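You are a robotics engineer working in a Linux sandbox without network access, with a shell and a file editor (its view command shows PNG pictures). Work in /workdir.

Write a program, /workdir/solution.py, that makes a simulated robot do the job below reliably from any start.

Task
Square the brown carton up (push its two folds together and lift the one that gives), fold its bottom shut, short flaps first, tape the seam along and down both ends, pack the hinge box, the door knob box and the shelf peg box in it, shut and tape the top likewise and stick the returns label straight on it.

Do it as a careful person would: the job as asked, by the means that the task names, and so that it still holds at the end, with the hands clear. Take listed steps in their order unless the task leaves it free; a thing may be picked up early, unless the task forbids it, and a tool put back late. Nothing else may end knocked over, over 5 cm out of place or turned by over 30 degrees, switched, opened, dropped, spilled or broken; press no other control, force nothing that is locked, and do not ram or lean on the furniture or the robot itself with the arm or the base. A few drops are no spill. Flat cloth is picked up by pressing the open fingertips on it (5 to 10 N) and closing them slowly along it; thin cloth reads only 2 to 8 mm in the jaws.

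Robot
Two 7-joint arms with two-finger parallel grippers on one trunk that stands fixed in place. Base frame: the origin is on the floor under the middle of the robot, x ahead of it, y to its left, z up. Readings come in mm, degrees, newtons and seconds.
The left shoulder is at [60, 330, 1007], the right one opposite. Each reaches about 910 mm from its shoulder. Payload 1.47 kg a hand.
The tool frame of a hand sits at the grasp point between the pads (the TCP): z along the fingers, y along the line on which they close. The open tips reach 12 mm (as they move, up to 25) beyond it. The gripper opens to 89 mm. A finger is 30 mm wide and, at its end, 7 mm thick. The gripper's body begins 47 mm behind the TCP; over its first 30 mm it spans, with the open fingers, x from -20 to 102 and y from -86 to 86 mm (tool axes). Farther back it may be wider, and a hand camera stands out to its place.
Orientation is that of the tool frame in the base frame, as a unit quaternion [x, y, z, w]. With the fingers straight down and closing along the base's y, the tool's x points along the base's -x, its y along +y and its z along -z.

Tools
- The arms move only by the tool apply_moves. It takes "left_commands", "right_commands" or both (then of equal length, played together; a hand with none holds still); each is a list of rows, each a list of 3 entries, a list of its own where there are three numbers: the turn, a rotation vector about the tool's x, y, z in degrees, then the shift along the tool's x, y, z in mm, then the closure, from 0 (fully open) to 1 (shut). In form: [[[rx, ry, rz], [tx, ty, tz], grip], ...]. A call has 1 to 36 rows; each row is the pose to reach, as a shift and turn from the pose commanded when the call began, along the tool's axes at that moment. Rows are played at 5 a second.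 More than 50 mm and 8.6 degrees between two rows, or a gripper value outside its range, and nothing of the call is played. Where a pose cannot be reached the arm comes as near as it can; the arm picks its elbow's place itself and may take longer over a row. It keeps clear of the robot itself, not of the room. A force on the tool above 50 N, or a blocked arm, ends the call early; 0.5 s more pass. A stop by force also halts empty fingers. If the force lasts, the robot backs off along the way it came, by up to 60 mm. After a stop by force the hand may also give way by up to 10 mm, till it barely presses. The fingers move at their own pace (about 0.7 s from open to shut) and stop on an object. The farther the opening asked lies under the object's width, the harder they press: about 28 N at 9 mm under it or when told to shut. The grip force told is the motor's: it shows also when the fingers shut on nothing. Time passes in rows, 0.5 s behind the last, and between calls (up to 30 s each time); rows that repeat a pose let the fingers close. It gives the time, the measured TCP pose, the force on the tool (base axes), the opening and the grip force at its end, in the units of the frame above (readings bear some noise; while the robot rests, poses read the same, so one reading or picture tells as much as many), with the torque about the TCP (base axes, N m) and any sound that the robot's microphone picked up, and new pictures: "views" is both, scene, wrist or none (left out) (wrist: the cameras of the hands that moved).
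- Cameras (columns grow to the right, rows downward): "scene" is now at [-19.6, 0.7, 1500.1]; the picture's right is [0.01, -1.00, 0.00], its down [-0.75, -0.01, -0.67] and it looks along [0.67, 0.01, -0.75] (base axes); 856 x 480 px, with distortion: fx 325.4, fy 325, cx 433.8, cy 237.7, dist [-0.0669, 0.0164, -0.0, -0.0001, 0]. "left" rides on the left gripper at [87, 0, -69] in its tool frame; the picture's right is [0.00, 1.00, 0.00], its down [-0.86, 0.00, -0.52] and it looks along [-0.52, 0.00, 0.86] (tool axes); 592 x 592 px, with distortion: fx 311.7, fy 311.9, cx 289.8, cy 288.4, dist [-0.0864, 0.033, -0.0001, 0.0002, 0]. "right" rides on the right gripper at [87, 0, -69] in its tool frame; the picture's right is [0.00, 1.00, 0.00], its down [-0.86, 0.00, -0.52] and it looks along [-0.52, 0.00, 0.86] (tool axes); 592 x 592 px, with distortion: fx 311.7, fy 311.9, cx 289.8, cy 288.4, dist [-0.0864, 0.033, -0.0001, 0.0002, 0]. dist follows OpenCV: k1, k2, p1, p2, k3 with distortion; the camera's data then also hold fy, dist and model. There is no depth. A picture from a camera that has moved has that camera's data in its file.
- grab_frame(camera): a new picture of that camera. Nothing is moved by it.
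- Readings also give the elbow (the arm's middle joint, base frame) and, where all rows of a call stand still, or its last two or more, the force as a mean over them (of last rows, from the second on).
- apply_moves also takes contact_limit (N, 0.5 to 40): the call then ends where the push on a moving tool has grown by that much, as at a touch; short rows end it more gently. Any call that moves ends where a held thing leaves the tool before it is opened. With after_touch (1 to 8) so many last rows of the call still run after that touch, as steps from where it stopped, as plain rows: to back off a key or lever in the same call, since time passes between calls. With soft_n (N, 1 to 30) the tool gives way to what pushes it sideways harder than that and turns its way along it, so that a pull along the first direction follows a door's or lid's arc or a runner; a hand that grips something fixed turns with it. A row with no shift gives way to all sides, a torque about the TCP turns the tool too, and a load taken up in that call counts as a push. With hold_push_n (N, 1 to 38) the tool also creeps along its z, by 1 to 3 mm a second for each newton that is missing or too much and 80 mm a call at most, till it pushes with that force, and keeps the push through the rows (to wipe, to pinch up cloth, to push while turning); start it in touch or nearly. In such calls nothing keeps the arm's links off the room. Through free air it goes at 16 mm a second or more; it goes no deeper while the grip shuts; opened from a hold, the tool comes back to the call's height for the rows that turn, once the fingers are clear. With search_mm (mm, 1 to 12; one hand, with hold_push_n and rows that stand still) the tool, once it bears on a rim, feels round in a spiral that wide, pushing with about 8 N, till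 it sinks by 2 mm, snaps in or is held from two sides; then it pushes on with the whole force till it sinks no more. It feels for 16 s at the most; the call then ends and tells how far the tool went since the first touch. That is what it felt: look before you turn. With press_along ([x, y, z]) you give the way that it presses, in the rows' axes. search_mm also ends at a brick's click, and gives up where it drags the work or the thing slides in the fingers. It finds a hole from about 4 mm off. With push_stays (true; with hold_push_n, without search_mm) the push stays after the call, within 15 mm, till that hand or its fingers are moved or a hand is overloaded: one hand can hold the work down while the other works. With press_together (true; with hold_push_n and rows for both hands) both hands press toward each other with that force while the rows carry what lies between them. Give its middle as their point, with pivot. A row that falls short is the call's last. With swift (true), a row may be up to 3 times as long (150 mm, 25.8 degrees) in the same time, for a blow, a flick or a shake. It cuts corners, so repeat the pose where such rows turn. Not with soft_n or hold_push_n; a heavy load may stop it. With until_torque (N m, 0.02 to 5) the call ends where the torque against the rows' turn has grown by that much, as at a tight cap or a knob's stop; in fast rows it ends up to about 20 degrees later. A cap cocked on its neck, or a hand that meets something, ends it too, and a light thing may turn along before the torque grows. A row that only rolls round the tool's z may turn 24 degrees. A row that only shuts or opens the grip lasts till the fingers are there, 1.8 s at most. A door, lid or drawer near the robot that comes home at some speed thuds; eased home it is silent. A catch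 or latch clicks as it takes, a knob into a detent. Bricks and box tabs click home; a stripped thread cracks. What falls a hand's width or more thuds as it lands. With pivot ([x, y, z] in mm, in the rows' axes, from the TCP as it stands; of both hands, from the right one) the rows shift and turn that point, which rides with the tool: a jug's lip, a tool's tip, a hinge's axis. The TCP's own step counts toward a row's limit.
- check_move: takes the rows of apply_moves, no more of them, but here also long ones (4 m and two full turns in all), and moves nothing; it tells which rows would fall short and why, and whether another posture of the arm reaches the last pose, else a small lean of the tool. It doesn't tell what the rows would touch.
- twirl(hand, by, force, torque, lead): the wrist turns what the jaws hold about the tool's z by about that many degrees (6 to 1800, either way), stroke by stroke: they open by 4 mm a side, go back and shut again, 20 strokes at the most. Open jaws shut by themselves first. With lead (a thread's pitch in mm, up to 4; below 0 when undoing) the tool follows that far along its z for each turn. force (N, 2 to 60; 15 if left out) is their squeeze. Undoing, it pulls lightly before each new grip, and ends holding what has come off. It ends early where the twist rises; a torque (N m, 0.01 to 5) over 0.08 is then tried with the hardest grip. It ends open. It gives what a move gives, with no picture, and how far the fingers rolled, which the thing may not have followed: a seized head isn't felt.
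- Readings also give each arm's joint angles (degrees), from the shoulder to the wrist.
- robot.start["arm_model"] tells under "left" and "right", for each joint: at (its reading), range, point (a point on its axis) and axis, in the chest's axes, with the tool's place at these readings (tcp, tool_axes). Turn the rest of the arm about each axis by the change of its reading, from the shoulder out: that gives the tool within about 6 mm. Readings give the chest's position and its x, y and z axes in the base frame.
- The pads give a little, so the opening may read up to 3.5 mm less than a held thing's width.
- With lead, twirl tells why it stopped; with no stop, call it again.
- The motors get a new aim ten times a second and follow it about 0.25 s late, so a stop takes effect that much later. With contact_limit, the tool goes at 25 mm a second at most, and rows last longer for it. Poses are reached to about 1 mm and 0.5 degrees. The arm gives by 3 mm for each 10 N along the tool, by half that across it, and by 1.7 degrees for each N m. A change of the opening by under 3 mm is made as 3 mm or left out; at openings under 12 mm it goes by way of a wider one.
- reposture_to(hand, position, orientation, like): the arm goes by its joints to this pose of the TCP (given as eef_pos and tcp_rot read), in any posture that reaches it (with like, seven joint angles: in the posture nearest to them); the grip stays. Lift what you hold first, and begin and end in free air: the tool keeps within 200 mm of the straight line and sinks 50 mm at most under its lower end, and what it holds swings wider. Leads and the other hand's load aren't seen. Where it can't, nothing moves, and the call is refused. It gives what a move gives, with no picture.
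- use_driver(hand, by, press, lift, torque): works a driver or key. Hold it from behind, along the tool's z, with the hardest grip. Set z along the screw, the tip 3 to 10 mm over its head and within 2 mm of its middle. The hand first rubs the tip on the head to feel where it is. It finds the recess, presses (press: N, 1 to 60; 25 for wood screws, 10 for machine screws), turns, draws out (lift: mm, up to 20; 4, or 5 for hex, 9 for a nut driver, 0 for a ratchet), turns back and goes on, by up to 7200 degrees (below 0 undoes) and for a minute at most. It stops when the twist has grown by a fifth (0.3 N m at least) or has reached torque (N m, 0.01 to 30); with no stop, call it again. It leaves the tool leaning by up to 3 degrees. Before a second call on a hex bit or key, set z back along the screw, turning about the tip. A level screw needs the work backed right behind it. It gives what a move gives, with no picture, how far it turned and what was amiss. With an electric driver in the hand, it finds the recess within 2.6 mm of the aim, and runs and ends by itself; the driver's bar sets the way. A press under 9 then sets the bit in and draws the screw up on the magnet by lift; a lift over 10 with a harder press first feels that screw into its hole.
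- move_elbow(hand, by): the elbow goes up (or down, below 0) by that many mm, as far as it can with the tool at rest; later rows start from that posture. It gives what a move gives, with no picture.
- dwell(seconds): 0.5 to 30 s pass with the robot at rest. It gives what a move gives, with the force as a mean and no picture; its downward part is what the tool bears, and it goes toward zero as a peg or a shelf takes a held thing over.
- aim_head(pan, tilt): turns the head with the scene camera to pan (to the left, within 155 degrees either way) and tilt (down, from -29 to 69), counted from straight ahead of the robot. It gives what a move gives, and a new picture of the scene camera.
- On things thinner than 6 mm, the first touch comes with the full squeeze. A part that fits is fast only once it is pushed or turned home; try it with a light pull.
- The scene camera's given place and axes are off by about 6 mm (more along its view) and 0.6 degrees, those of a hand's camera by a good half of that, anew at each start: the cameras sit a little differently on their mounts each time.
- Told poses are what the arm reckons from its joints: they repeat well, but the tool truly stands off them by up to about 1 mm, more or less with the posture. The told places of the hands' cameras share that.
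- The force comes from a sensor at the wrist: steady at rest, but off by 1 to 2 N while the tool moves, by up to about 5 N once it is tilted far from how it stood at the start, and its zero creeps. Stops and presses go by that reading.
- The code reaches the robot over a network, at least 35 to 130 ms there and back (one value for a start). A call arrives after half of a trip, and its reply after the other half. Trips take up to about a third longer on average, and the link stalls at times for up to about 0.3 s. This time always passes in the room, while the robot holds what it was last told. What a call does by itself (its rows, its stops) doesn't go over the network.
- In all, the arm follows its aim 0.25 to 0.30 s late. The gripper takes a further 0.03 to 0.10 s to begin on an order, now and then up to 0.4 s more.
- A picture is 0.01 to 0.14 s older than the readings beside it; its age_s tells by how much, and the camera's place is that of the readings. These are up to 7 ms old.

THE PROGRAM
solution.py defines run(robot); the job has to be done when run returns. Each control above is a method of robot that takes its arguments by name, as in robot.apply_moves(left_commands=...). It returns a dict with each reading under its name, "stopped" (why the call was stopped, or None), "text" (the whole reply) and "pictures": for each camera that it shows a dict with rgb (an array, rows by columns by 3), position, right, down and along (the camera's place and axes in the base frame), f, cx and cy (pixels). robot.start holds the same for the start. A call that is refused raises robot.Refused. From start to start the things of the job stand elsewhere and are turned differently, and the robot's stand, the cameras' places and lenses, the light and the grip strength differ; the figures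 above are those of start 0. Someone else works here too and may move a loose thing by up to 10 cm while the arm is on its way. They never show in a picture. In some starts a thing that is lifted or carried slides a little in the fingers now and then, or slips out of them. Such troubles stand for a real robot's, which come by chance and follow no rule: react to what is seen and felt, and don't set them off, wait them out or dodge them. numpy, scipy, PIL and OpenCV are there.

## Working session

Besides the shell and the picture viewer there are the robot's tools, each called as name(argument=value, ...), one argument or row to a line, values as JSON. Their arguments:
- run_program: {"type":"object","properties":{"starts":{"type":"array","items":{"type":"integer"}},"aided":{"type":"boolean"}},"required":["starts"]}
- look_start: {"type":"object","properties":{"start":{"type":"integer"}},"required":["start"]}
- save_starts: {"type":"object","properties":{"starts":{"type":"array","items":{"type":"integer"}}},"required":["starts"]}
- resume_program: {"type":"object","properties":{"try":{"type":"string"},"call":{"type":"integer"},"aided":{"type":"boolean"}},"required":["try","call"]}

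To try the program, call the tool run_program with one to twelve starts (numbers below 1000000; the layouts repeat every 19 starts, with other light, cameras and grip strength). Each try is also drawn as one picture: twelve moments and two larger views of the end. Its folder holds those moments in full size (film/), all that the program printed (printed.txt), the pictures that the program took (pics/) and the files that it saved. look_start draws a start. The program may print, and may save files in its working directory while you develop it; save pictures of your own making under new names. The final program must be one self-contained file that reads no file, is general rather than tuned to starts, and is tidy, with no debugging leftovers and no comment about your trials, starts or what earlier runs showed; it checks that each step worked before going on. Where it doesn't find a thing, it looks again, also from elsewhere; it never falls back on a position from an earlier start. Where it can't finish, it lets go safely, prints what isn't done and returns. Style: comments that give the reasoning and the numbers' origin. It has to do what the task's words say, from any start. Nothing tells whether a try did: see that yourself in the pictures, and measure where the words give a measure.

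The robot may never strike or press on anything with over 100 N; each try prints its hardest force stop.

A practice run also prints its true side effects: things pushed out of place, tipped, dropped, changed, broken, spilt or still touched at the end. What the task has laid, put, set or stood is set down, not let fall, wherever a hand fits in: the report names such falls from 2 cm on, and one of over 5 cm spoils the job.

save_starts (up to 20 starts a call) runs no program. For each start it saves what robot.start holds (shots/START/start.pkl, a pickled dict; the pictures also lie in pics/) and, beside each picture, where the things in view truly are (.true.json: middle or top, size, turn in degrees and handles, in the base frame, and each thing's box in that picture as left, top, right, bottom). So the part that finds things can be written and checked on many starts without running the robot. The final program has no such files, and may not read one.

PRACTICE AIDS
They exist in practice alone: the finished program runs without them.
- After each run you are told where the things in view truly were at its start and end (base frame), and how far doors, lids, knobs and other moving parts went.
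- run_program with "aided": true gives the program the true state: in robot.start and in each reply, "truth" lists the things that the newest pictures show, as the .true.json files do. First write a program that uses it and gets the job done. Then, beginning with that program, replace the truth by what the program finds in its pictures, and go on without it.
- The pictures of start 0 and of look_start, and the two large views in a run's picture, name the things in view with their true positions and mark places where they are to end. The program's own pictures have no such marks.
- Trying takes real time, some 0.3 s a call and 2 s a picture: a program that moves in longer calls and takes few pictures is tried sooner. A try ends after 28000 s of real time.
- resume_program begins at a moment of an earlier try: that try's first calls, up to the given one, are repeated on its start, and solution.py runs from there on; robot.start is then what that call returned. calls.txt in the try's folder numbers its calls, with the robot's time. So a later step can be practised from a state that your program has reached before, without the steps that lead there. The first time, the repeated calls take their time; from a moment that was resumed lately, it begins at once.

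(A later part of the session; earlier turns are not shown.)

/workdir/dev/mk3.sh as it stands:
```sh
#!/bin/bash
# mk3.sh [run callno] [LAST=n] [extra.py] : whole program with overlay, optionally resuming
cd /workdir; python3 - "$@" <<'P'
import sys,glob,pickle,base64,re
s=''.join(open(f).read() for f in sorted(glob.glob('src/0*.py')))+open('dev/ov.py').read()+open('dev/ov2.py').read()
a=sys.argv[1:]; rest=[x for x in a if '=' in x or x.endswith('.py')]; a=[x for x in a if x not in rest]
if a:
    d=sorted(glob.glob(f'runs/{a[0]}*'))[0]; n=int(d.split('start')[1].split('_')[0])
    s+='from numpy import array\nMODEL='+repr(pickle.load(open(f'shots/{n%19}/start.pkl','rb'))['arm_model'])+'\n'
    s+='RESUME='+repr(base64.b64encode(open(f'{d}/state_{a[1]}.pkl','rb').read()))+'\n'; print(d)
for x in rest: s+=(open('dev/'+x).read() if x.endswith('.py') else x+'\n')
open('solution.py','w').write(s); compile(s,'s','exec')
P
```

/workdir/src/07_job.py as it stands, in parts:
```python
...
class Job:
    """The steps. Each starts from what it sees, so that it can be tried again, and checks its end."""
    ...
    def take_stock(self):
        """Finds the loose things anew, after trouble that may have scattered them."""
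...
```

```bash
cd /workdir; cat dev/mock.py; cat dev/ov.py dev/ov2.py; cat dev/L; dev/M 4
```

```text
exec(open('/workdir/dev/o2.py').read())
class Fake:
    class Refused(Exception): pass
    def __init__(s, start):
        s.start=dict(start); s.arm={h:Arm(start,h) for h in HANDS}; s.q={h:np.array([start[h+'_joint angles']],float) for h in HANDS}
        s.cmd={h:(np.array(start[h+'_eef_pos']),Rotation.from_quat(start[h+'_tcp_rot']).as_matrix()) for h in HANDS}; s.w={h:88.8 for h in HANDS}; s.n=0; s.rows=0; s.reset(); s.trace=[]; s.plan={h:'' for h in HANDS}
    def reset(s): s.worst={h:(0,'') for h in HANDS}; s.hops={h:0 for h in HANDS}
    def rep(s):
        r={'text':'','stopped':None}; s.n+=1
        for h in HANDS:
            p,R,_,_=s.arm[h].forward(s.q[h]); r[h+'_eef_pos']=p[0]; r[h+'_tcp_rot']=Rotation.from_matrix(R[0]).as_quat(); r[h+'_ft_force']=np.zeros(3); r[h+'_width']=s.w[h]; r[h+'_joint angles']=s.q[h][0]
        return r
    def apply_moves(s,**kw):
        for h in HANDS:
            if h+'_commands' not in kw: continue
            p0,R0=s.cmd[h]; a=s.arm[h]
            for rv,t,g in kw[h+'_commands']:
                assert -1e-9<=g<=1,g
                pose=(p0+R0@t,R0@Rotation.from_rotvec(rv,degrees=True).as_matrix()); s.rows+=1
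                assert norm(pose[0]-s.cmd[h][0])<50 and angle_between(pose[1],s.cmd[h][1])<8.6,(norm(pose[0]-s.cmd[h][0]),angle_between(pose[1],s.cmd[h][1]))
                q,miss,JJ,pts=a.approach(s.q[h],pose,4); s.q[h]=q; s.cmd[h]=pose; s.w[h]=88.8*(1-g)
                room=np.minimum(q-a.low,a.high-q).min(); ag=np.sqrt(abs(np.linalg.eigvalsh(JJ)[0,0])); el=pts[0,3]-a.shoulder
                c={'miss':max(0,miss[0]-1)*2,'lim':max(0,15-room)/5,'sing':max(0,.16-ag)*20,'low':max(0,60-el[2])/40,'in':max(0,-max(90,el[0])-a.side*el[1])/30}
                if sum(c.values())>s.worst[h][0]:
                    f=sys._getframe()
                    while f.f_back and (not isinstance(f.f_locals.get('self'),Job) or f.f_code.co_name in ('rise','come_down','pinch','unpinch')): f=f.f_back
                    s.worst[h]=(sum(c.values()),f"{max(c,key=c.get)}@{f.f_code.co_name}+{f.f_lineno-f.f_code.co_firstlineno} p={pose[0].round().astype(int)} q={q[0].round().astype(int)} {s.plan[h]}")
        return s.rep()
    def reposture_to(s,hand,position,like,orientation):
        s.q[hand]=np.array([like]); s.cmd[hand]=(np.array(position),Rotation.from_quat(orientation).as_matrix()); s.hops[hand]+=1; return s.rep()
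def require(c,t): pass
Job.look=lambda s,*c:[]
Job.see_carton=lambda s,*r,views=None:(views is not None or s.carton_views(), s.carton)[1]
Job.find_again=lambda s,t,v,k=():t
Job.holds=lambda *a:True
_dr=Job.drag
Job.drag=lambda s,h,t,g,*a:(t.colours[0]!='card' and print('  drag',t.colours[0],t.state.round(),g.state.round()),_dr(s,h,t,g,*a))
Body.press=lambda *a:None
class Dummy:
    def shows(s,*a): return np.ones(1)*.5
    def camera(s): return np.zeros(3),0
    def warmth(s,p): return np.zeros(len(p))
Job.look=lambda s,*c:[Dummy()]
def _ito(j):
    j.carton_views(); j.flips=getattr(j,'flips',0)+1
    if j.flips>1: j.carton=j.seen=standing_carton(TOP_RIM,j.sites['packing'].place,j.sites['packing'].yaw)
    return j.flips>1
Job.is_turned_over=_ito
Body.force=lambda s,h: (Fake.F if sys._getframe(1).f_code.co_name=='push' else np.zeros(3))
Fake.F=np.array([0,-20.,0])
_cp=Body.change_posture
def _cp2(b,hand,way):
    q0=b.joints(hand)[0]; n=b.robot.n; _cp(b,hand,way)
    b.robot.plan[hand]=f"plan {b.burden(hand,b.joints(hand),b.aim[hand],way)[0]:.1f} hops {b.robot.n-n}"
Body.change_posture=_cp2
def mock(L,limit=1.0):
    st=pickle.load(open(f'/workdir/shots/{L}/start.pkl','rb')); r=Fake(st); j=Job(r)
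    S,j.bench,_=pickle.load(open(f'/workdir/dev/lay{L}.pkl','rb'))
    j.gun=tape_gun().moved(*S['gun']); j.label=label_sheet(FEEDER_TOP).moved(*S['label'][:2],wrap(S['label'][2],180)); f=S['flat']
    j.carton=flat_carton().moved(*f[:2],wrap(f[2]+90,180)-90); j.boxes={n:small_box(n).moved(*S[n]) for n in BOXES}; j.choose_sites()
    j.body.travel({h:[(*camera_pose(vec(570,150 if h==LEFT else -420,1190),vec(577,142 if h==LEFT else -428,1090),heading(-50)),0)] for h in HANDS}); j.stand_back(vec(620,-150,720),*HANDS)
    if '-s' in sys.argv: print(L,'flat',j.carton.state.round().astype(int),*[x.state.round().astype(int) for x in j.sites.values()]); return
    for t,step in j.steps()[1:]:
        r.reset()
        try: step()
        except Trouble as e: h=LEFT if 'left' in str(e) else RIGHT; print(L,t[:28],'TROUBLE',h[0],r.worst[h][1]); break
        for h in HANDS:
            if r.worst[h][0]>limit: print(L,t[:28],h[0],f'{r.worst[h][0]:.1f}',r.worst[h][1])
    if '-v' in sys.argv: print(L,'calls',r.n,'rows',r.rows)
if __name__=='__main__':
    for L in sys.argv[2:]:
        if L[0]!='-': mock(int(L),float(sys.argv[1]))


# ================================================================ DEV OVERLAY
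import sys, pickle, base64, zlib, time, traceback
np.set_printoptions(precision=1, suppress=True, linewidth=200)
sys.stdout = open('log.txt', 'w', buffering=1)
TRACE = open('trace.txt', 'w', buffering=1)
class Spy:
    def __init__(s, robot, n=0):
        s.r = robot; s.n = n; s.start = robot.start; s.Refused = robot.Refused; s.T = {}; s.t = 0; s.keep = True; s.last = robot.start
    def __getattr__(s, name):
        f = getattr(s.r, name)
        def call(**kw):
            try: rep = f(**kw)
            except s.r.Refused as e:
                print(f'  REFUSED after #{s.n} {name}', str(e)[:200]); raise
            s.n += 1
            s.t = rep.get('time_s', s.t); s.text = rep['text'] if name != 'grab_frame' else getattr(s, 'text', '')
            if 'left_eef_pos' in rep:
                s.last = rep
                if name != 'grab_frame':
                    def tipof(h):
                        R = Rotation.from_quat(rep[f'{h}_tcp_rot']).as_matrix(); return np.array(rep[f'{h}_eef_pos']) + 25.6 * R[:, 2]
                    TRACE.write(f"#{s.n} t={s.t:.0f} {name[:3]} " + ' '.join(f"|{h[0]} {tipof(h)} F={np.array(rep[h + '_ft_force'])} w={rep[h + '_width']}" for h in HANDS if f'{h}_commands' in kw or kw.get('hand') == h or norm(np.array(rep[h + '_ft_force'])) > 4) + (' STOP' if rep.get('stopped') else '') + '\n')
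            if rep.get('stopped') and 'as much as' not in rep['stopped']: print(f'  STOP #{s.n}', rep['stopped'][:64])
            if 'heard:' in rep['text'] and set(rep['text'].partition('heard:')[2].partition('\n')[0].replace(',', ' ').split()) - {'rip', 'snap'}: print(f'  #{s.n} heard:', rep['text'].partition('heard:')[2].partition('\n')[0])
            for cam, pic in (rep.get('pictures') or {}).items():
                s.T.update({t['name']: t for t in rep.get('truth') or []})
                if s.keep:
                    cv2.imwrite(f'{s.n:04d}_{cam}.png', pic['rgb'][:, :, ::-1])
                    pickle.dump(({k: v for k, v in pic.items() if k != 'rgb'}, rep.get('truth')), open(f'{s.n:04d}_{cam}.pkl', 'wb'))
            return rep
        return call
def say(b, tag, hands=HANDS):
    print(f'  {tag} #{b.robot.n} t={b.robot.t:.0f}', *[f"|{h[0]} p={b.pose(h)[0].round()} e={b.pose(h)[0]-b.aim[h][0]} F={b.force(h)}" + (f" w={b.width(h)}" if 0.3 < b.width(h) < 88 else '') for h in hands])
def snap(b, cam): return b.robot.grab_frame(camera=cam)['pictures'][cam]
def tr(b, *names):
    for n, t in b.robot.T.items():
        if any(k in n for k in names): print('    ', n, t.get('centre'), t.get('yaw'), t.get('tilt'), t.get('foot_top_z'), t.get('now', ''))
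_cp = Body.change_posture
def _cp2(b, hand, way):
    n, q0 = b.robot.n, b.joints(hand)[0]; _cp(b, hand, way)
    st = b.burden(hand, b.joints(hand), b.aim[hand], way)[0]
    if b.robot.n > n and st > 6: print(f'  hops #{n}+{b.robot.n - n} {hand[0]}', q0.round().astype(int), '->', b.joints(hand)[0].round().astype(int), f'strain {st:.1f}')
    elif st > 6: print(f'  STRAIN #{n} {hand[0]} {st:.1f}', q0.round().astype(int))
Body.change_posture = _cp2
import io, marshal, types
def _dump(o):
    class P(pickle.Pickler):
        def persistent_id(s, x):
            if isinstance(x, type) and globals().get(x.__name__) is x: return ('g', x.__name__)
            if isinstance(x, types.FunctionType) and x.__globals__ is globals(): return ('f', marshal.dumps(x.__code__), _dump([c.cell_contents for c in x.__closure__ or ()]))
    f = io.BytesIO(); P(f).dump(o); return f.getvalue()
def _load(b):
    class U(pickle.Unpickler):
        def persistent_load(s, p):
            return globals()[p[1]] if p[0] == 'g' else types.FunctionType(marshal.loads(p[1]), globals(), closure=tuple(types.CellType(v) for v in _load(p[2])))
    return U(io.BytesIO(b)).load()
def true_carton(T, c):
    if 'brown carton' not in T: return ''
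    t = T['brown carton']; p = vec(*t['centre']); yaw = c.yaw + wrap(t['yaw'] - c.yaw, 180)
    th = [T[k]['now'] if 'back' not in k else 180 - T[k]['now'] for k in (f'brown carton {w} wall' for w in ('left', 'right', 'back')) if k in T]; th = th[0] if th else np.nan
    flipped = abs(wrap(t['yaw'] - c.yaw)) > 90; fl = ''
    if len(c.state) == 3: p = p + 75 * heading(yaw)
    elif len(c.state) > 4:
        if flipped: th = 180 - th
        p = p + 75 * heading(yaw + (90 if th != th else th)); e = 'top' if flipped else 'bottom'
        fl = [int(T[k]['now']) if k in T else '?' for k in (f'brown carton {w} {e} flap' for w in (('right', 'left') if flipped else ('left', 'right')) + ('back', 'front'))]
    return f"err {c.state[:3] - (*p[:2], yaw)} th={th:.0f} {fl} z={t['centre'][2]:.0f} tilt={t['tilt']}".replace("'", '')
_sc = Job.see_carton
def _sc2(j, *rivals, views=None):
    fresh = j.seen is not j.carton or views or rivals
    if not views and j.seen is not j.carton: j.robot.T = {}
    exp = j.carton; t0 = time.process_time()
    try: c = _sc(j, *rivals, views=views)
    finally: open(f'{j.robot.n:04d}_fit.pkl', 'wb').write(_dump((exp, rivals, j.carton, [v.picture['n'] for v in views or j.views], j.mounts)))
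    if fresh and (c.match < .55 or norm(c.place - exp.place) > 16 or abs(c.yaw - exp.yaw) > 6 or VERBOSE or (len(c.state) > 3 and np.abs(c.state[3:] - np.resize(exp.state[3:], len(c.state) - 3)).max() > 16)): print(f'  see #{j.robot.n} m={c.match:.2f} {c.state.round().astype(int)} d={norm(c.place - exp.place):.0f}/{c.yaw - exp.yaw:.0f}', true_carton(j.robot.T, c))
    return c
Job.see_carton = _sc2
_fa = Job.find_again
def _fa2(j, thing, views, taken=()):
    c = _fa(j, thing, views, taken)
    if norm(c.place - thing.place) > 6 or c.match < .4: print(f'  again #{j.robot.n} {c.colours[0]} m={c.match:.2f} {c.state} moved {norm(c.place - thing.place):.0f}')
    return c
Job.find_again = _fa2
_lk = Job.look
def _lk2(j, *cams):
    out = []
    for c in cams: out += _lk(j, c); out[-1].picture['n'] = f'{j.robot.n:04d}_{c}'
    return out
Job.look = _lk2
_cs = Job.choose_sites
def _cs2(j):
    _cs(j); print('  found', *[f'{t.state.round().astype(int)}{t.match:.2f}' for t in (j.gun, j.carton, j.label, *j.boxes.values())]); print('  sites', *[s.state.round().astype(int) for s in j.sites.values()])
Job.choose_sites = _cs2
_st = Job.steps
RESUME = None
def _st2(j):
    def wrapped(i, text, step):
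        def f():
            print(f'[{i}] #{j.robot.n}', end=' ')
            S = {k: v for k, v in vars(j).items() if k not in ('robot', 'body', 'views', 'seen')}
            if S['bench'] is not None: S['bench'] = np.c_[cv2.convexHull(S['bench'][:, :2].astype(np.float32))[:, 0]] @ np.eye(3)[:2]
            open(f'state_{j.robot.n}.pkl', 'wb').write(pickle.dumps((j.robot.n, i, _dump((S, j.body.aim, j.body.load)))))
            if i >= LAST: raise SystemExit
            try: step()
            except Trouble as e:
                print(f'  trouble #{j.robot.n}', j.body.pose(LEFT)[0].round(), j.body.pose(RIGHT)[0].round(), end=' '); 'short' in str(e) and print(j.robot.text[:300].split('time_s')[0], j.body.joints(LEFT).round(), j.body.joints(RIGHT).round()); j.robot.grab_frame(camera='scene'); TROUBLES.append(e)
                if len(TROUBLES) > ALLOW: print('TROUBLE', e); raise SystemExit
                raise
        return f
    first = 0
    if RESUME:
        j.robot.n, first, blob = pickle.loads(base64.b64decode(RESUME)); S, j.body.aim, j.body.load = _load(blob); vars(j).update(S)
    return [(t, wrapped(i, t, s)) for i, (t, s) in enumerate(_st(j))][first:]
Job.steps = _st2
_run = run; T0 = time.time(); LAST = 99; ALLOW = 0; VERBOSE = 0; TROUBLES = []
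def run(robot):
    if RESUME: robot.start['arm_model'] = MODEL
    try: _run(Spy(robot))
    except SystemExit: pass
    except Exception: traceback.print_exc(file=sys.stdout)
    print('end wall', round(time.time() - T0))
_pr = Body.press
def _pr2(b, hand, newtons, unloaded, way=-UP):
    p, n = b.aim[hand][0], b.robot.n; _pr(b, hand, newtons, unloaded, way)
    if (way[2] == 0 and not 7 < (b.aim[hand][0] - p) @ way < 17) or abs((b.aim[hand][0] - p) @ way) > 30: print(f'  press #{n}+{b.robot.n - n} {hand[0]} went {(b.aim[hand][0] - p) @ way:.1f}')
Body.press = _pr2

_rg = Job.return_gun; G = {}
def gun_in_hand(j, tag):
    j.robot.T = {}; j.look(RIGHT); t = j.robot.T.get('red tape gun'); p, R = j.body.pose(RIGHT)
    if t:
        g = np.r_[R.T @ (vec(*t['centre']) - p), R.T @ (vec(*t['handles'][0]) - p)]
        if tag == 'taken': G[0] = g
        elif G and norm(g - G[0]) > 5: print(f'  gun {tag} #{j.robot.n} slid', g - G[0])
def _rg2(j): gun_in_hand(j, 'end'); _rg(j)
Job.return_gun = _rg2
_tg = Job.take_gun
def _tg2(j):
    g = _tg(j); gun_in_hand(j, 'taken'); return g
Job.take_gun = _tg2
_dr = Job.drag
def _dr2(j, hand, thing, goal, over, n): print(f'  drag #{j.robot.n} {thing.colours[0]} {thing.state[:3].round()}->{goal.state[:3].round()}'); _dr(j, hand, thing, goal, over, n)
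Job.drag = _dr2
_ts = Job.take_stock
def _ts2(j): _ts(j); print(f'  stock #{j.robot.n}', *[f'{t.state.round().astype(int)}{t.match:.2f}' for t in (j.gun, *j.boxes.values())])
Job.take_stock = _ts2
#!/bin/bash
# L [n newest runs] [grep -v pattern]
cd /workdir; for d in $(ls -d runs/* | tail -${1:-1}); do echo "== $d"; grep -vE "${2:-hops}" $d/log.txt | sed 's/  */ /g;s/\[ /[/g' | cut -c1-${3:-200}; done
0 sticking the label on l 6.1 in@stick_label+32 p=[516 -147 858] q=[68 36 -12 102 98 -10 13] plan 2.7 hops 4
1 squaring the carton up l 4.4 low@square_up+36 p=[653 -171 735] q=[9 92 64 43 -22 48 -167] plan 3.8 hops 4
 drag red [669. 206. -176.] [657. 254. -176.]
 drag green [711. 107. -20.] [699. 131. -20.]
3 shutting and taping the top l 6.8 in@shut_and_tape+12 p=[581 -115 858] q=[-101 -54 123 83 54 55 169] plan 9.0 hops 2
 drag green [642. 78. -42.] [606. 102. -42.]
8 shutting and taping the top l 5.5 in@shut_and_tape+12 p=[519 -206 846] q=[-97 -58 126 76 57 58 158] plan 7.2 hops 2
9 shutting and taping the top r 8.1 miss@return_gun+2 p=[423 -228 1146] q=[-58 55 139 138 89 -95 38] plan 2.3 hops 4
 drag blue [647. 110. -74.] [611. 110. -74.]
13 shutting and taping the top l 4.9 lim@shut_and_tape+54 p=[638 -138 862] q=[5 92 101 41 -59 78 -173] plan 5.9 hops 0
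 drag blue [534. 31. -88.] [510. 67. -88.]
16 shutting and taping the top l 6.4 in@shut_and_tape+12 p=[549 -135 858] q=[-94 -55 118 86 59 57 165] plan 8.7 hops 2
17 shutting and taping the top r 4.3 lim@return_gun+2 p=[444 -266 1157] q=[-62 60 140 135 87 -95 31] plan 2.4 hops 4
```

```bash
cd /workdir; ls runs/068_start15/state_*; tail -12 runs/068_start15/log.txt | cut -c1-200; cat > dev/x_gun.py <<'E'
_st3 = Job.steps
def _st4(j):
    steps = _st3(j)
    t, s = steps[0]
    def f():
        if not getattr(j, 'did', 0):
            j.did = 1; j.take_stock()
        s()
    return [(t, f)] + steps[1:]
Job.steps = _st4
E
dev/mk3.sh 068_start15 362 LAST=8 ALLOW=3 x_gun.py
```

```text
runs/068_start15/state_0.pkl
runs/068_start15/state_108.pkl
runs/068_start15/state_135.pkl
runs/068_start15/state_15.pkl
runs/068_start15/state_164.pkl
runs/068_start15/state_207.pkl
runs/068_start15/state_226.pkl
runs/068_start15/state_239.pkl
runs/068_start15/state_256.pkl
runs/068_start15/state_279.pkl
runs/068_start15/state_362.pkl
runs/068_start15/state_443.pkl
runs/068_start15/state_51.pkl
runs/068_start15/state_524.pkl
  #310 heard:  thud
  trouble #310 [ 490. -196.  931.] [ 605. -640.  998.] Trouble in shutting and taping the bottom: the right hand lost what it carried
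  stock #362 [ 571 -645   10]0.65 [632 257 -89]0.60 [569 174 -36]0.64 [ 735  161 -181]0.89
[7] #362   see #371 m=0.74 [ 535 -260  -53   88   96   84   53   54] d=4/1 err [-1.6  3.3 -0.6] th=87 [89, 91, 53, 51] z=846 tilt=90
  trouble #391 [ 485. -195.  926.] [ 606. -638.  920.] Trouble in shutting and taping the bottom: a thing is not seen where it lay, nor near by
  stock #443 [ 571 -645   10]0.65 [632 257 -89]0.61 [569 174 -36]0.63 [ 735  161 -181]0.90
[7] #443   see #452 m=0.74 [ 534 -255  -52   89   95   83   53   54] d=7/-0 err [-2.1  3.3 -0.2] th=88 [89, 91, 53, 52] z=846 tilt=90
  trouble #472 [ 485. -190.  927.] [ 607. -638.  919.] Trouble in shutting and taping the bottom: a thing is not seen where it lay, nor near by
  stock #524 [ 571 -645   10]0.65 [632 257 -89]0.59 [569 174 -36]0.64 [ 735  161 -181]0.89
[7] #524   see #533 m=0.75 [ 534 -252  -50   89   95   84   53   53] d=4/1 err [-2.   2.2 -0.5] th=88 [89, 91, 53, 52] z=846 tilt=90
  trouble #554 [ 482. -189.  926.] [ 606. -638.  920.] TROUBLE a thing is not seen where it lay, nor near by
end wall 1230
runs/068_start15
```

resume_program(
  try="068_start15",
  call=362,
  aided=true,
)

```text
start 15: the program ran to its end; ended at 1270 s after 458 calls; force stops 1, the hardest at 52 N; side effects: returns back bottom is still touched; returns front bottom is still touched; returns gun is still touched; picture: runs/070_start15/film.png
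truly, at the start (base frame, mm): brown carton middle [625.0, -217.0, 722.0], turned -87.0 degrees; hinge box middle [535.0, 29.0, 738.0], turned -89.0 degrees; brown carton inside top [581.0, -219.0, 798.0], turned -87.0 degrees; door knob box middle [569.0, 175.0, 739.0], turned -37.0 degrees; shelf peg box middle [736.0, 162.0, 735.0], turned -1.0 degrees; returns label middle [660.0, 10.0, 795.0], turned -76.0 degrees; brown carton left bottom flap middle [539.0, -186.0, 728.0], turned to 0.0 degrees (shut 90.0, open 0.0); brown carton front bottom flap middle [536.0, -221.0, 722.0], turned to 0.0 degrees (shut 90.0, open 0.0); brown carton back bottom flap middle [544.0, -371.0, 731.0], turned to 0.0 degrees (shut 90.0, open 0.0); brown carton left wall middle [623.0, -182.0, 728.0], turned to 2.0 degrees (shut 90.0, open 0.0); brown carton back wall middle [632.0, -367.0, 731.0], turned to 178.0 degrees (shut 90.0, open 0.0); brown carton left top flap middle [708.0, -178.0, 728.0], turned to 0.0 degrees (shut 90.0, open 0.0); brown carton front top flap middle [714.0, -213.0, 722.0], turned to 0.0 degrees (shut 90.0, open 0.0); label feeder middle [686.0, 16.0, 757.0], turned -76.0 degrees; brown carton back top flap middle [721.0, -362.0, 731.0], turned to 0.0 degrees (shut 90.0, open 0.0)
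truly, at the end (base frame, mm): brown carton middle [456.0, -274.0, 847.0], turned -49.0 degrees; hinge box middle [632.0, 258.0, 738.0], turned -89.0 degrees; brown carton inside top [513.0, -224.0, 892.0], turned -49.0 degrees; door knob box middle [569.0, 175.0, 739.0], turned -37.0 degrees; shelf peg box middle [736.0, 162.0, 735.0], turned -1.0 degrees; returns label middle [660.0, 10.0, 795.0], turned -76.0 degrees; brown carton left bottom flap middle [466.0, -172.0, 893.0], turned to 90.2 degrees (shut 90.0, open 0.0); brown carton left wall middle [443.0, -142.0, 846.0], turned to 87.4 degrees (shut 90.0, open 0.0); red tape gun middle [602.0, -330.0, 996.0], turned -48.0 degrees; brown carton front bottom flap middle [484.0, -249.0, 899.0], turned to 87.8 degrees (shut 90.0, open 0.0); brown carton back bottom flap middle [547.0, -203.0, 898.0], turned to 90.3 degrees (shut 90.0, open 0.0); brown carton back wall middle [577.0, -179.0, 848.0], turned to 92.6 degrees (shut 90.0, open 0.0); brown carton right bottom flap middle [565.0, -281.0, 895.0], turned to 91.4 degrees (shut 90.0, open 0.0); brown carton left top flap middle [445.0, -142.0, 761.0], turned to -0.6 degrees (shut 90.0, open 0.0); brown carton front top flap middle [458.0, -275.0, 758.0], turned to -0.8 degrees (shut 90.0, open 0.0); brown carton right wall middle [590.0, -311.0, 849.0], turned to 87.4 degrees (shut 90.0, open 0.0)
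truly, parts that move: brown carton left bottom flap turns from 90 (shut) to 0 (open) degrees: 0 at the start, -1.4 to 164.8 on the way, 90.2 at the end; brown carton front bottom flap turns from 90 (shut) to 0 (open) degrees: 0 at the start, 0 to 88.7 on the way, 87.8 at the end; brown carton back bottom flap turns from 90 (shut) to 0 (open) degrees: 0 at the start, -7.3 to 90.4 on the way, 90.3 at the end; brown carton left wall turns from 90 (shut) to 0 (open) degrees: 2 at the start, 2 to 135 on the way, 87.4 at the end; brown carton back wall turns from 90 (shut) to 0 (open) degrees: 178 at the start, 45 to 178 on the way, 92.6 at the end; brown carton left top flap turns from 90 (shut) to 0 (open) degrees: 0 at the start, -1.4 to 0 on the way, -0.6 at the end; brown carton front top flap turns from 90 (shut) to 0 (open) degrees: 0 at the start, -1.3 to 2.4 on the way, -0.8 at the end; brown carton back top flap turns from 90 (shut) to 0 (open) degrees: 0 at the start, -1 to 2.4 on the way, 1.8 at the end
```

```bash
cd /workdir; dev/L 1 "xxxx" 220; cat dev/T.sh; tail -30 runs/070_start15/trace.txt | cut -c1-170
```

```text
== runs/070_start15
 stock #377 [594 -715 -2 90]0.59 [633 257 -92]0.53 [569 174 -37]0.79 [735 161 -181]0.94
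[7] #377 stock #404 [604 -746 22]0.86 [633 257 -92]0.56 [569 174 -37]0.80 [735 161 -181]0.95
 see #413 m=0.71 [535 -260 -53 88 96 83 91 53] d=5/1 err [-1.5 4. -0.9] th=87 [89, 91, 53, 51] z=846 tilt=90
 REFUSED after #445 reposture_to it found no way there; nothing moved
 press #450+8 r went 17.0
 trouble #475 [483. -196. 926.] [600. -341. 1050.] Trouble in shutting and taping the bottom: the right hand finds nothing to press on
 REFUSED after #488 reposture_to it found no way there; nothing moved
 stock #515 [572 -642 9]0.82 [633 257 -92]0.56 [569 173 -37]0.78 [735 161 -181]0.95
[7] #515 REFUSED after #556 reposture_to it found no way there; nothing moved
 REFUSED after #556 reposture_to it found no way there; nothing moved
 trouble #585 [479. -185. 926.] [594. -330. 1046.] Trouble in shutting and taping the bottom: the right hand finds nothing to press on
 REFUSED after #601 reposture_to it found no way there; nothing moved
 REFUSED after #602 reposture_to it found no way there; nothing moved
 REFUSED after #604 reposture_to it found no way there; nothing moved
 stock #625 [570 -649 9]0.82 [633 257 -91]0.56 [569 173 -37]0.78 [735 161 -181]0.95
[7] #625 REFUSED after #667 reposture_to it found no way there; nothing moved
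 REFUSED after #667 reposture_to it found no way there; nothing moved
 trouble #697 [471. -175. 926.] [588. -319. 1050.] Trouble in shutting and taping the bottom: the right hand finds nothing to press on
 REFUSED after #713 reposture_to it found no way there; nothing moved
 REFUSED after #714 reposture_to it found no way there; nothing moved
 stock #736 [572 -652 8]0.83 [633 257 -92]0.56 [569 174 -37]0.75 [735 161 -181]0.95
[7] #736 press #782+9 r went 17.4
 trouble #808 [462. -164. 926.] [579. -304. 1051.] TROUBLE the right hand finds nothing to press on
end wall 1797
T () 
{ 
    awk -v a=$2 -v b=$3 '{n=substr($1,2)+0; if(n>=a&&n<=b)print}' runs/$1/trace.txt | sed 's/  */ /g;s/\[ /[/g;s/ app / /;s/ w=0.0//g' | cut -c1-170
}
#779 t=1239 rep |l [ 466.9 -168.8  901.6] F=[-2.9  3.2 10.8] w=34.3 |r [ 543.2 -416.4 1189.1] F=[-0.2  0.1 -4.1] w=22.1
#780 t=1241 rep |l [ 466.9 -168.8  901.6] F=[-3.   3.3 11. ] w=34.3 |r [ 546.7 -420.  1184.7] F=[ 0.2  0.3 -4.1] w=22.1
#781 t=1243 app |l [ 466.9 -168.8  901.6] F=[-2.8  3.2 11. ] w=34.7 |r [ 613.7 -313.1 1162.7] F=[ 0.  -0.1 -4.5] w=22.1
#782 t=1246 app |l [ 466.9 -168.9  901.6] F=[-2.5  2.8 10.3] w=34.7 |r [ 616.5 -316.9 1042. ] F=[ 1.1 -0.7 -4. ] w=22.1
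#783 t=1246 app |l [ 466.8 -168.9  901.6] F=[-2.9  3.2 10.9] w=34.7 |r [ 614.6 -314.7 1042.4] F=[ 2.1 -2.2 -4.5] w=22.1
#784 t=1247 app |l [ 466.6 -168.8  901.6] F=[-3.4  3.7 11.2] w=34.7 |r [ 612.4 -313.4 1042.7] F=[ 3.1 -3.1 -4.1] w=22.1
#785 t=1248 app |l [ 466.1 -168.6  901.4] F=[-4.5  5.  11.5] w=34.7 |r [ 610.7 -312.7 1043.5] F=[ 3.8 -4.  -4.9] w=22.1
#786 t=1249 app |l [ 466.  -168.5  901.4] F=[-4.4  4.5 11.3] w=34.7 |r [ 610.5 -311.9 1043.5] F=[ 4.  -4.5 -4.2] w=22.1
#787 t=1250 app |l [ 465.8 -168.5  901.2] F=[-4.8  5.  11.4] w=34.7 |r [ 609.3 -310.9 1043.8] F=[ 4.2 -4.7 -4.6] w=22.1
#788 t=1250 app |l [ 465.6 -168.5  901.1] F=[-5.3  5.4 11.7] w=34.7 |r [ 609.  -310.2 1044.3] F=[ 4.6 -4.9 -4.8] w=22.4
#789 t=1251 app |l [ 465.5 -168.4  901.1] F=[-5.6  5.6 11.5] w=34.7 |r [ 607.9 -309.8 1044.3] F=[ 5.  -5.1 -4.8] w=22.4
#790 t=1252 app |l [ 465.5 -168.4  901.1] F=[-5.4  5.1 11.6] w=34.7 |r [ 607.9 -308.9 1044.4] F=[ 4.9 -5.2 -4.5] w=22.4
#791 t=1253 app |l [ 465.6 -168.5  901.1] F=[-5.2  5.2 11.5] w=34.7 |r [ 607.2 -308.9 1044.4] F=[ 5.3 -5.4 -4.2] w=22.4
#792 t=1257 app |l [ 468.  -169.8  901.4] F=[-0.2  0.6  9.6] w=34.3 |r [ 594.1 -290.9 1098.4] F=[ 1.2 -0.8 -1.7] w=22.1
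#793 t=1258 app |l [ 468.2 -170.   901.5] F=[-0.9  0.9  9.5] w=34.3 |r [ 594.8 -292.9 1094.5] F=[ 2.5 -2.9 -0.1] w=22.1
#794 t=1258 app |l [ 467.3 -169.9  901.3] F=[-1.5  1.   9.5] w=34.3 |r [ 595.2 -293.4 1091.5] F=[ 3.1 -3.1 -0.3] w=22.1
#795 t=1259 app |l [ 468.5 -170.4  901.6] F=[ 0.6 -0.4  9.2] w=34.3 |r [ 595.3 -293.7 1090. ] F=[ 2.7 -3.   2.2] w=22.1
#796 t=1260 app |l [ 467.6 -169.8  901.5] F=[-2.   2.  10.1] w=34.3 |r [ 595.2 -294.9 1087.6] F=[ 3.6 -4.1 -0.1] w=22.1
#797 t=1261 app |l [ 465.  -168.9  900.8] F=[-5.3  4.2 10.6] w=34.7 |r [ 594.9 -294.7 1080. ] F=[ 3.8 -4.6 -3.5] w=22.4
#798 t=1262 app |l [ 465.1 -168.8  900.8] F=[-5.4  4.4 10.9] w=34.7 |r [ 595.1 -294.5 1074.6] F=[ 4.1 -4.6 -4. ] w=22.4
#799 t=1262 app |l [ 465.1 -168.9  900.8] F=[-5.4  4.5 11. ] w=34.7 |r [ 594.8 -295.  1069.6] F=[ 4.2 -4.9 -3.8] w=22.4
#800 t=1263 app |l [ 465.2 -168.9  900.8] F=[-5.2  4.3 10.7] w=34.7 |r [ 594.9 -295.  1064.7] F=[ 4.1 -4.6 -4. ] w=22.4
#801 t=1264 app |l [ 465.3 -168.9  900.8] F=[-5.1  3.9 10.8] w=34.7 |r [ 594.7 -295.3 1059.8] F=[ 4.2 -4.5 -3.9] w=22.4
#802 t=1265 app |l [ 465.2 -168.9  900.8] F=[-5.   4.1 11. ] w=34.7 |r [ 595.  -294.7 1054.9] F=[ 4.3 -4.9 -4.1] w=22.4
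#803 t=1266 app |l [ 465.5 -169.   900.9] F=[-4.6  3.7 10.8] w=34.7 |r [ 594.8 -295.4 1050.4] F=[ 4.2 -4.8 -3.8] w=22.4
#804 t=1266 app |l [ 466.1 -169.1  900.9] F=[-4.3  3.5 10.5] w=34.7 |r [ 595.1 -295.4 1046.7] F=[ 4.6 -5.4 -1.8] w=22.4
#805 t=1267 app |l [ 466.2 -169.2  901. ] F=[-3.8  3.2 10.5] w=34.7 |r [ 595.6 -295.7 1043.6] F=[ 4.7 -5.5 -0.9] w=22.4
#806 t=1268 app |l [ 466.1 -169.1  900.9] F=[-4.4  3.5 10.4] w=34.7 |r [ 595.4 -296.2 1039.7] F=[ 5.2 -5.5 -1.1] w=22.4
#807 t=1269 app |l [ 466.2 -169.1  901. ] F=[-4.1  3.4 10.6] w=34.7 |r [ 596.1 -296.6 1036.1] F=[ 5.3 -6.  -0.6] w=22.4
#808 t=1270 app |l [ 466.1 -169.1  900.9] F=[-4.2  3.5 10.6] w=34.7 |r [ 596.  -296.4 1033.3] F=[ 5.5 -6.3 -0.4] w=22.4
```

View /workdir/runs/070_start15/film.png

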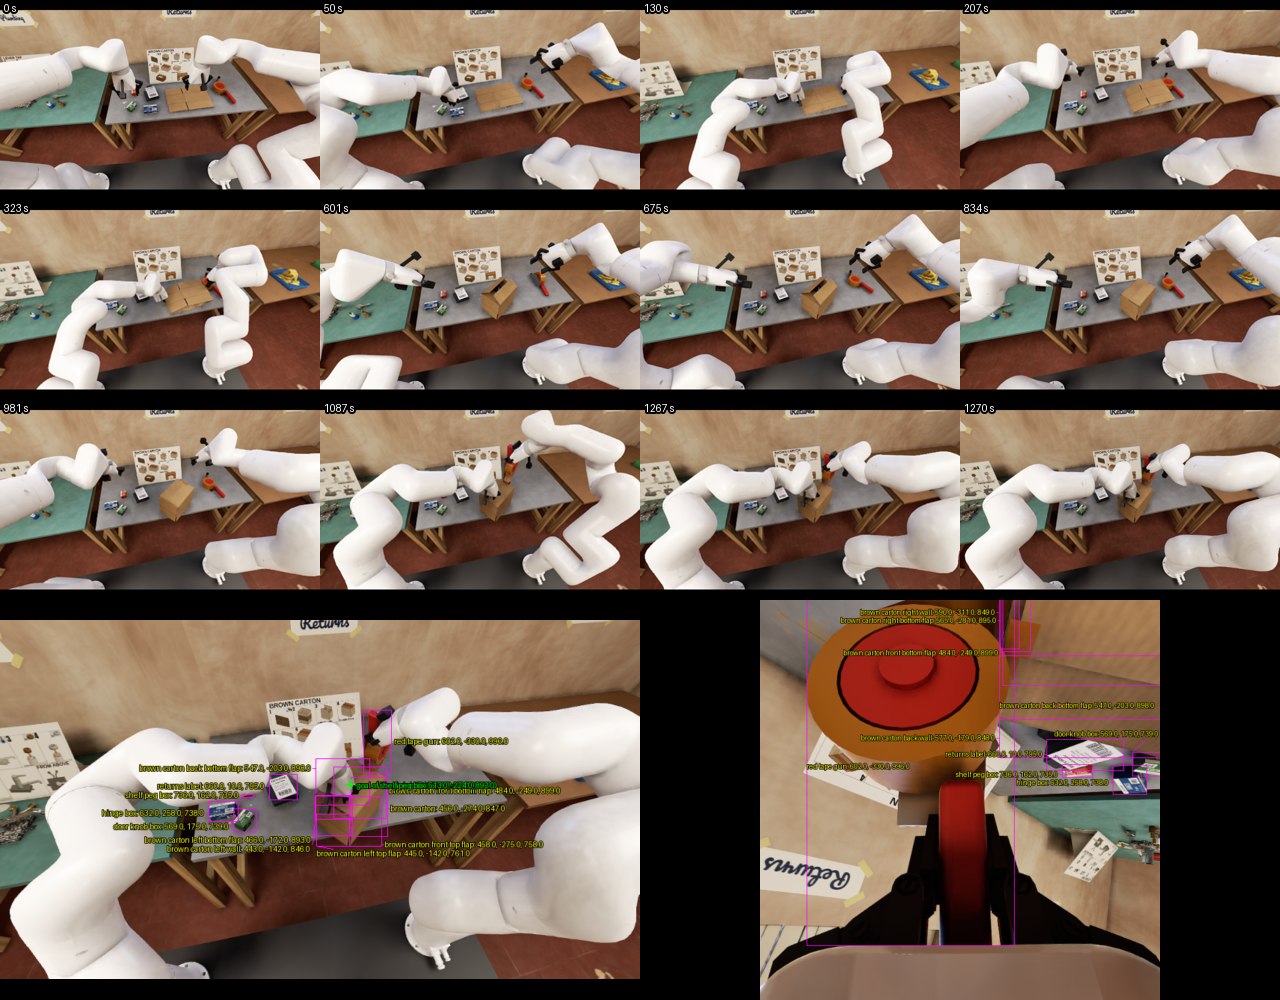

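```bash
cd /workdir; ls runs/068_start13 | grep -v -E "png|pkl"; ls *.py dev/*.bak backup* 2>/dev/null; grep -n "" runs/068_start13/log.txt | cut -c1-150 | head -12; . dev/T.sh; T 070_start15 449 475
```

```text
calls.txt
film
log.txt
pics
printed.txt
solution.py
trace.txt
solution.py
1:[0] #0   found [ 521 -637   10]0.75 [ 565 -296  -65]0.67 [722  13   0]0.93 [ 549   -8 -103]0.56 [715 140  -7]0.71 [ 451  109 -108]0.91
2:  sites [ 565 -296  -58] [ 593 -170  -80] [ 617 -218  -39] [ 566 -154    0]
3:[1] #19 [2] #38   STOP #55 stopped in row 27 (right hand): the force on the tool passed its
4:  trouble #55 [ 523. -208.  742.] [ 637. -453.  880.] Trouble in squaring the carton up: stopped in row 27 (right hand): the force on the tool passe
5:  stock #78 [ 521 -637   10]0.74 [ 585  135 -101]0.77 [715 140  -8]0.70 [ 451  109 -108]0.92
6:[2] #78   see #87 m=0.43 [ 577 -321  -65] d=27/0 err [-0.7  2.3  0. ] th=35  z=722 tilt=0
7:  drag #87 card [ 577. -321.  -65.]->[ 565. -296.  -58.]
8:[3] #127 [4] #146 [5] #159 [6] #175 [7] #206   see #228 m=0.53 [ 630 -226  -35   90   88   99   94   94] d=8/5 err [ 0.6 -1.   0.2] th=88 [93, 90, 9
9:  press #251+8 r went 18.1
10:  press #281+8 r went 17.1
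11:  see #306 m=0.67 [ 629 -221  -34   90   71  101   89   92] d=5/0 err [ 1.7  1.6 -1.4] th=88 [93, 90, 90, 90] z=846 tilt=90
12:[8] #311   see #333 m=0.81 [ 567 -154    0   92   98   85   86   91] d=91/34 err [ 1.5  1.5 -0.1] th=92 [0, -1, 0, 1] z=772 tilt=90
#449 t=744 |l [487.6 -202.4 902. ] F=[-0.5 1. 11.6] w=34.7 |r [630.6 -350.9 1161.4] F=[-0.2 0. -5.5] w=22.1
#450 t=747 |l [487.5 -202.3 901.9] F=[-0.7 1.9 12. ] w=34.7 |r [635.2 -355.8 1038.9] F=[0.3 -0.9 -5.1] w=22.1
#451 t=748 |l [487.2 -202.1 901.9] F=[-1.2 2.7 12. ] w=34.3 |r [633. -353.5 1039.4] F=[1.3 -2.4 -4.7] w=22.1
#452 t=749 |l [486.7 -201.7 901.7] F=[-1.9 3.6 12.3] w=34.3 |r [631.4 -351.8 1039.8] F=[2.2 -3.1 -4.8] w=22.1
#453 t=750 |l [486.3 -201.4 901.7] F=[-2.6 4.6 12.5] w=34.3 |r [630.3 -350.8 1039.4] F=[2.4 -4. -5.3] w=22.1
#454 t=750 |l [486.2 -201.3 901.6] F=[-3. 4.7 12.6] w=34.3 |r [629.1 -349.4 1039.6] F=[3. -4.6 -5.2] w=22.1
#455 t=751 |l [486.3 -201.3 901.6] F=[-3.5 5.3 12.7] w=34.3 |r [628.9 -349. 1039.6] F=[3.3 -5. -5.5] w=22.1
#456 t=752 |l [486.3 -201.3 901.6] F=[-3. 4.8 12.5] w=34.3 |r [628.3 -348.2 1039.6] F=[3.5 -5.2 -4.5] w=22.1
#457 t=753 |l [486.2 -201.2 901.6] F=[-3.3 4.8 12.5] w=34.3 |r [627.4 -347.5 1039.7] F=[4. -5.5 -4.3] w=22.4
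#458 t=754 |l [486.4 -201.1 902. ] F=[-3.1 5.1 12.3] w=34.3 |r [626.9 -347.2 1039.6] F=[4.1 -5.7 -4.2] w=22.4
#459 t=757 |l [488.1 -202.3 902.3] F=[0.9 0.7 10.8] w=34.3 |r [614.8 -329.9 1095.1] F=[1.3 -1.4 -0.4] w=22.1
#460 t=758 |l [488. -202.2 902.2] F=[0.3 1. 10.7] w=34.3 |r [615. -331. 1092.9] F=[2.2 -2.6 -1. ] w=22.1
#461 t=759 |l [487.7 -202.1 902.1] F=[0. 1.8 10.8] w=34.3 |r [615.9 -331.8 1088.8] F=[2. -3.3 -1.2] w=22.1
#462 t=760 |l [488.1 -202.3 902.3] F=[0.5 0.7 10.8] w=34.3 |r [616.1 -332.1 1087.5] F=[2.4 -3.7 1.5] w=22.1
#463 t=761 |l [486.8 -201.4 902. ] F=[-2.2 3.8 11.7] w=34.3 |r [616.5 -333.3 1083.3] F=[3.3 -4.5 -2.6] w=22.1
#464 t=761 |l [486.1 -201. 901.8] F=[-3.1 5.1 11.7] w=34.3 |r [615.7 -333.7 1078.1] F=[3.4 -4.9 -3.7] w=22.1
#465 t=762 |l [486.2 -201.1 901.8] F=[-3.1 4.9 11.7] w=34.3 |r [616.5 -334. 1072.6] F=[3. -4.4 -4.2] w=22.1
#466 t=763 |l [486.1 -201. 901.8] F=[-3.3 5.2 11.9] w=34.3 |r [615.8 -333.5 1068. ] F=[3.4 -4.6 -4.2] w=22.1
#467 t=764 |l [486.2 -201.1 901.8] F=[-3. 5.1 11.7] w=34.3 |r [616.2 -333.9 1063.2] F=[3.3 -4.4 -4.3] w=22.1
#468 t=765 |l [486.3 -201.1 901.8] F=[-2.8 4.6 11.3] w=34.3 |r [616.3 -333.7 1057.9] F=[3.3 -4.6 -4. ] w=22.1
#469 t=765 |l [486.3 -201.1 901.8] F=[-3. 4.9 11.6] w=34.3 |r [615.9 -333.9 1052.9] F=[3.2 -4.9 -4.4] w=22.1
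#470 t=766 |l [486.4 -201.2 901.8] F=[-2.8 4.7 11.6] w=34.3 |r [616.5 -334.2 1048.2] F=[3.4 -4.5 -4.4] w=22.1
#471 t=767 |l [486.8 -201.4 901.8] F=[-2.1 3.8 11.5] w=34.3 |r [616. -334.3 1044.7] F=[3.7 -5.3 -1.9] w=22.1
#472 t=768 |l [487. -201.4 901.8] F=[-1.9 3.8 11.4] w=34.3 |r [616.6 -334.3 1040.9] F=[4.2 -5.6 -1.2] w=22.1
#473 t=769 |l [486.9 -201.4 901.8] F=[-1.9 3.7 11.6] w=34.3 |r [616.9 -334.5 1038.7] F=[4.1 -5.7 -1.2] w=22.1
#474 t=769 |l [487. -201.4 901.8] F=[-2.1 3.7 11.7] w=34.3 |r [617.4 -334.8 1035.4] F=[4.4 -5.6 -0.9] w=22.1
#475 t=770 |l [486.8 -201.3 901.8] F=[-2.3 4.1 11.8] w=34.3 |r [617.5 -335.1 1031.6] F=[4.2 -6.1 -1.1] w=22.1
```

```bash
cd /workdir; awk '/def shut_and_tape/,/def tape_fault/' runs/068_start13/solution.py | sed -n 20,60p; . dev/T.sh; T 068_start13 251 281
```

```text
        body.shift({RIGHT: 200 * UP}, step=25)

        def track(*points):
            return with_gun(grip, carton, top, points)

        def roll_on_wall(way, inward, newtons):
            """The tape sticks only where the roller presses, so it feels for each end wall."""
            body.press(RIGHT, newtons, body.force(RIGHT), inward)
            felt = body.aim[RIGHT][0] - way[0][0]
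            body.go(RIGHT, *[shifted(pose, felt) for pose in way], step=5)
            return felt

        down = track((190, 90, 30), (150, 20, 15), (140, -LEG, 8), (126, -LEG, 8))
        far_end = track((116, -LEG, 8), (116, -3, 8), (115, 1, 12), (113, 3, 16), (90, 3, 20), (50, 3, 25))
        seam = track((0, 4, 30), (-50, 4, 40), (-100, 4, 45), (-114, 4, 48), (-122, 4, 50), (-130, -1, 51),
                     (-134, -6, 52), (-134, -16, 52))
        near_end = track((-122, -16, 52), (-122, -LEG, 52))
        tear_off = track((-150, -LEG, 52), (-200, -40, 52), (-235, 0, 52), (-235, 80, 45))
        body.travel({RIGHT: down + far_end + seam + tear_off})
        body.go(RIGHT, *down, step=15, swing=4)
        felt = roll_on_wall(far_end, -carton.along, 7.5)     # a new strip takes from about 4 N on
        # The tape now holds the flaps; the left hand makes way, and holds the carton against the roller.
        body.shift({LEFT: 70 * UP - 10 * carton.along + 20 * carton.across})
        R = frame(0.3 * carton.along - carton.across - 1.1 * UP, -carton.along)
        self.come_down({LEFT: [fingertips(carton.at(-30, 58, top + 18), R)]}, 50)
        body.press(LEFT, 11, body.force(LEFT))
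        body.go(RIGHT, *[shifted(pose, felt) for pose in seam], step=6)
        roll_on_wall(near_end, carton.along, 6)
        body.go(RIGHT, *tear_off, step=10)
        body.shift({LEFT: 60 * UP - 25 * carton.along})
        self.stand_back(at_height(carton.place, top - 40), LEFT)
        self.return_gun()
        self.seen = None
        fault = self.tape_fault()
        require(not fault, fault)

    def tape_fault(self):
#251 t=449 |l [571.7 -174.7 902. ] F=[-0.3 0.9 10.6] w=34.8 |r [751. -288.4 1041.1] F=[0.3 0. -4. ] w=22.1
#252 t=450 |l [571.7 -174.7 902. ] F=[-0.5 1. 10.6] w=34.8 |r [748.7 -286.5 1041. ] F=[1. -0.3 -4.3] w=22.1
#253 t=451 |l [571.7 -174.7 902. ] F=[-0.4 0.9 10.5] w=34.8 |r [746.5 -284.7 1041.9] F=[2.4 -1.5 -4.4] w=22.1
#254 t=451 |l [571.6 -174.7 902. ] F=[-0.4 1. 10.5] w=34.8 |r [744.5 -284.1 1042.3] F=[3. -1.9 -3.9] w=22.1
#255 t=452 |l [571.5 -174.6 902. ] F=[-0.8 1.6 10.7] w=34.8 |r [742.8 -283.5 1042.6] F=[3.9 -2.6 -4.4] w=22.1
#256 t=453 |l [571.4 -174.5 902. ] F=[-1.5 1.9 11. ] w=34.8 |r [741.9 -283.3 1042.8] F=[4.9 -2.8 -4.5] w=22.1
#257 t=454 |l [571.4 -174.5 902. ] F=[-1.2 1.8 10.9] w=34.8 |r [741.6 -282.5 1042.8] F=[4.5 -3. -4.3] w=22.1
#258 t=455 |l [571.3 -174.4 902. ] F=[-1.7 2.2 11.2] w=34.8 |r [740.5 -282.2 1043. ] F=[5.2 -3.2 -4.1] w=22.1
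#259 t=456 |l [571. -174.3 902. ] F=[-1.9 2.5 11.2] w=34.8 |r [739.8 -281.9 1043.6] F=[5.5 -3.7 -4.4] w=22.1
#260 t=463 |l [572.2 -173.2 900. ] F=[1.5 1.7 8.4] w=35.1 |r [642.4 -212. 1089.9] F=[1.1 -0.7 5.1] w=22.1
#261 t=464 |l [572.2 -173.2 900. ] F=[1.3 1.6 8.4] w=35.1 |r [638.9 -209.2 1089.6] F=[0.9 -0.5 4.4] w=22.1
#262 t=465 |l [573.7 -151.6 960.9] F=[0.4 -0.1 0.2] w=34.1 |r [638.8 -208.9 1089.7] F=[0.9 -0.3 4.5] w=22.1
#263 t=468 |l [482.8 149.6 1101. ] F=[0.3 -0.2 0.1] w=34.1 |r [638.7 -208.5 1089.9] F=[0.8 0. 4.8] w=22.1
#264 t=471 rep |l [475.6 150.6 1093.6] F=[0.5 -0.1 0.3] w=34.1 |r [638.6 -208.6 1089.9] F=[1.1 0.2 4.9] w=22.1
#265 t=472 rep |l [468.2 149.6 1087.6] F=[0.5 0.1 0.3] w=34.1 |r [638.6 -208.6 1089.8] F=[1.1 0.2 4.7] w=22.1
#266 t=474 rep |l [460.9 147.6 1085. ] F=[0.3 0.5 0.2] w=34.1 |r [638.6 -208.5 1089.9] F=[1.1 0.1 4.7] w=22.1
#267 t=476 rep |l [455.8 144.8 1084.4] F=[0.7 0.3 0.2] w=34.1 |r [638.6 -208.5 1089.9] F=[0.7 0. 4.9] w=22.1
#268 t=477 rep |l [451.2 141.1 1087.9] F=[0.5 0.2 0.5] w=34.1 |r [638.5 -208.5 1089.9] F=[1. 0. 4.7] w=22.1
#269 t=479 rep |l [448.7 137.7 1093.1] F=[0.1 -0.1 0.5] w=34.1 |r [638.6 -208.5 1089.9] F=[1.2 0.5 4.9] w=22.1
#270 t=480 rep |l [447.8 134.8 1101. ] F=[0.7 0. 0.1] w=34.1 |r [638.6 -208.5 1089.9] F=[1. 0.4 5.2] w=22.1
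#271 t=482 rep |l [448.6 132.2 1110.8] F=[0.2 0.1 -0.2] w=34.1 |r [638.6 -208.5 1089.9] F=[1.1 0.5 5.1] w=22.1
#272 t=485 |l [640. -160.7 969.7] F=[0.7 0.1 0.2] |r [638.5 -208.4 1090. ] F=[0.2 0.1 6.1] w=22.1
#273 t=489 |l [638.2 -161.5 915.6] F=[0.3 0.2 0.4] |r [638.6 -208.4 1090. ] F=[0.4 0.2 5.9] w=22.1
#274 t=490 |l [638.2 -161.4 910.8] F=[0.4 0. 0.2] |r [638.6 -208.4 1090. ] F=[0.1 0.1 5.8] w=22.1
#275 t=490 |l [638. -161.5 905.8] F=[0.3 -0.1 0.5] |r [638.5 -208.3 1090. ] F=[0.5 0.1 5.7] w=22.1
#276 t=491 |l [639.1 -161.6 903. ] F=[1.9 -0.1 2.8] |r [638.6 -208.3 1090. ] F=[0.6 0.6 5.5] w=22.1
#277 t=492 |l [639. -161.7 901.9] F=[0.5 0.6 7.1] |r [638.6 -208.3 1089.9] F=[0.6 0.4 5.9] w=22.1
#278 t=493 |l [639. -161.7 901.6] F=[1.4 0.3 8.2] |r [638.5 -208.3 1089.9] F=[0.7 0.2 5.8] w=22.1
#279 t=494 |l [639. -161.5 901.5] F=[-1. 2.1 11. ] |r [638.5 -208.3 1089.9] F=[0.5 0.1 5.4] w=22.1
#280 t=502 |l [639. -161.5 901.4] F=[-0.8 1.9 11.2] |r [471.9 -92. 1060.9] F=[0.8 -0.1 4. ] w=22.1
#281 t=505 |l [639.1 -161.6 901.4] F=[-0.9 2. 11.1] |r [424.8 -60.4 1020.1] F=[0. 0.2 -4.2] w=22.1
```

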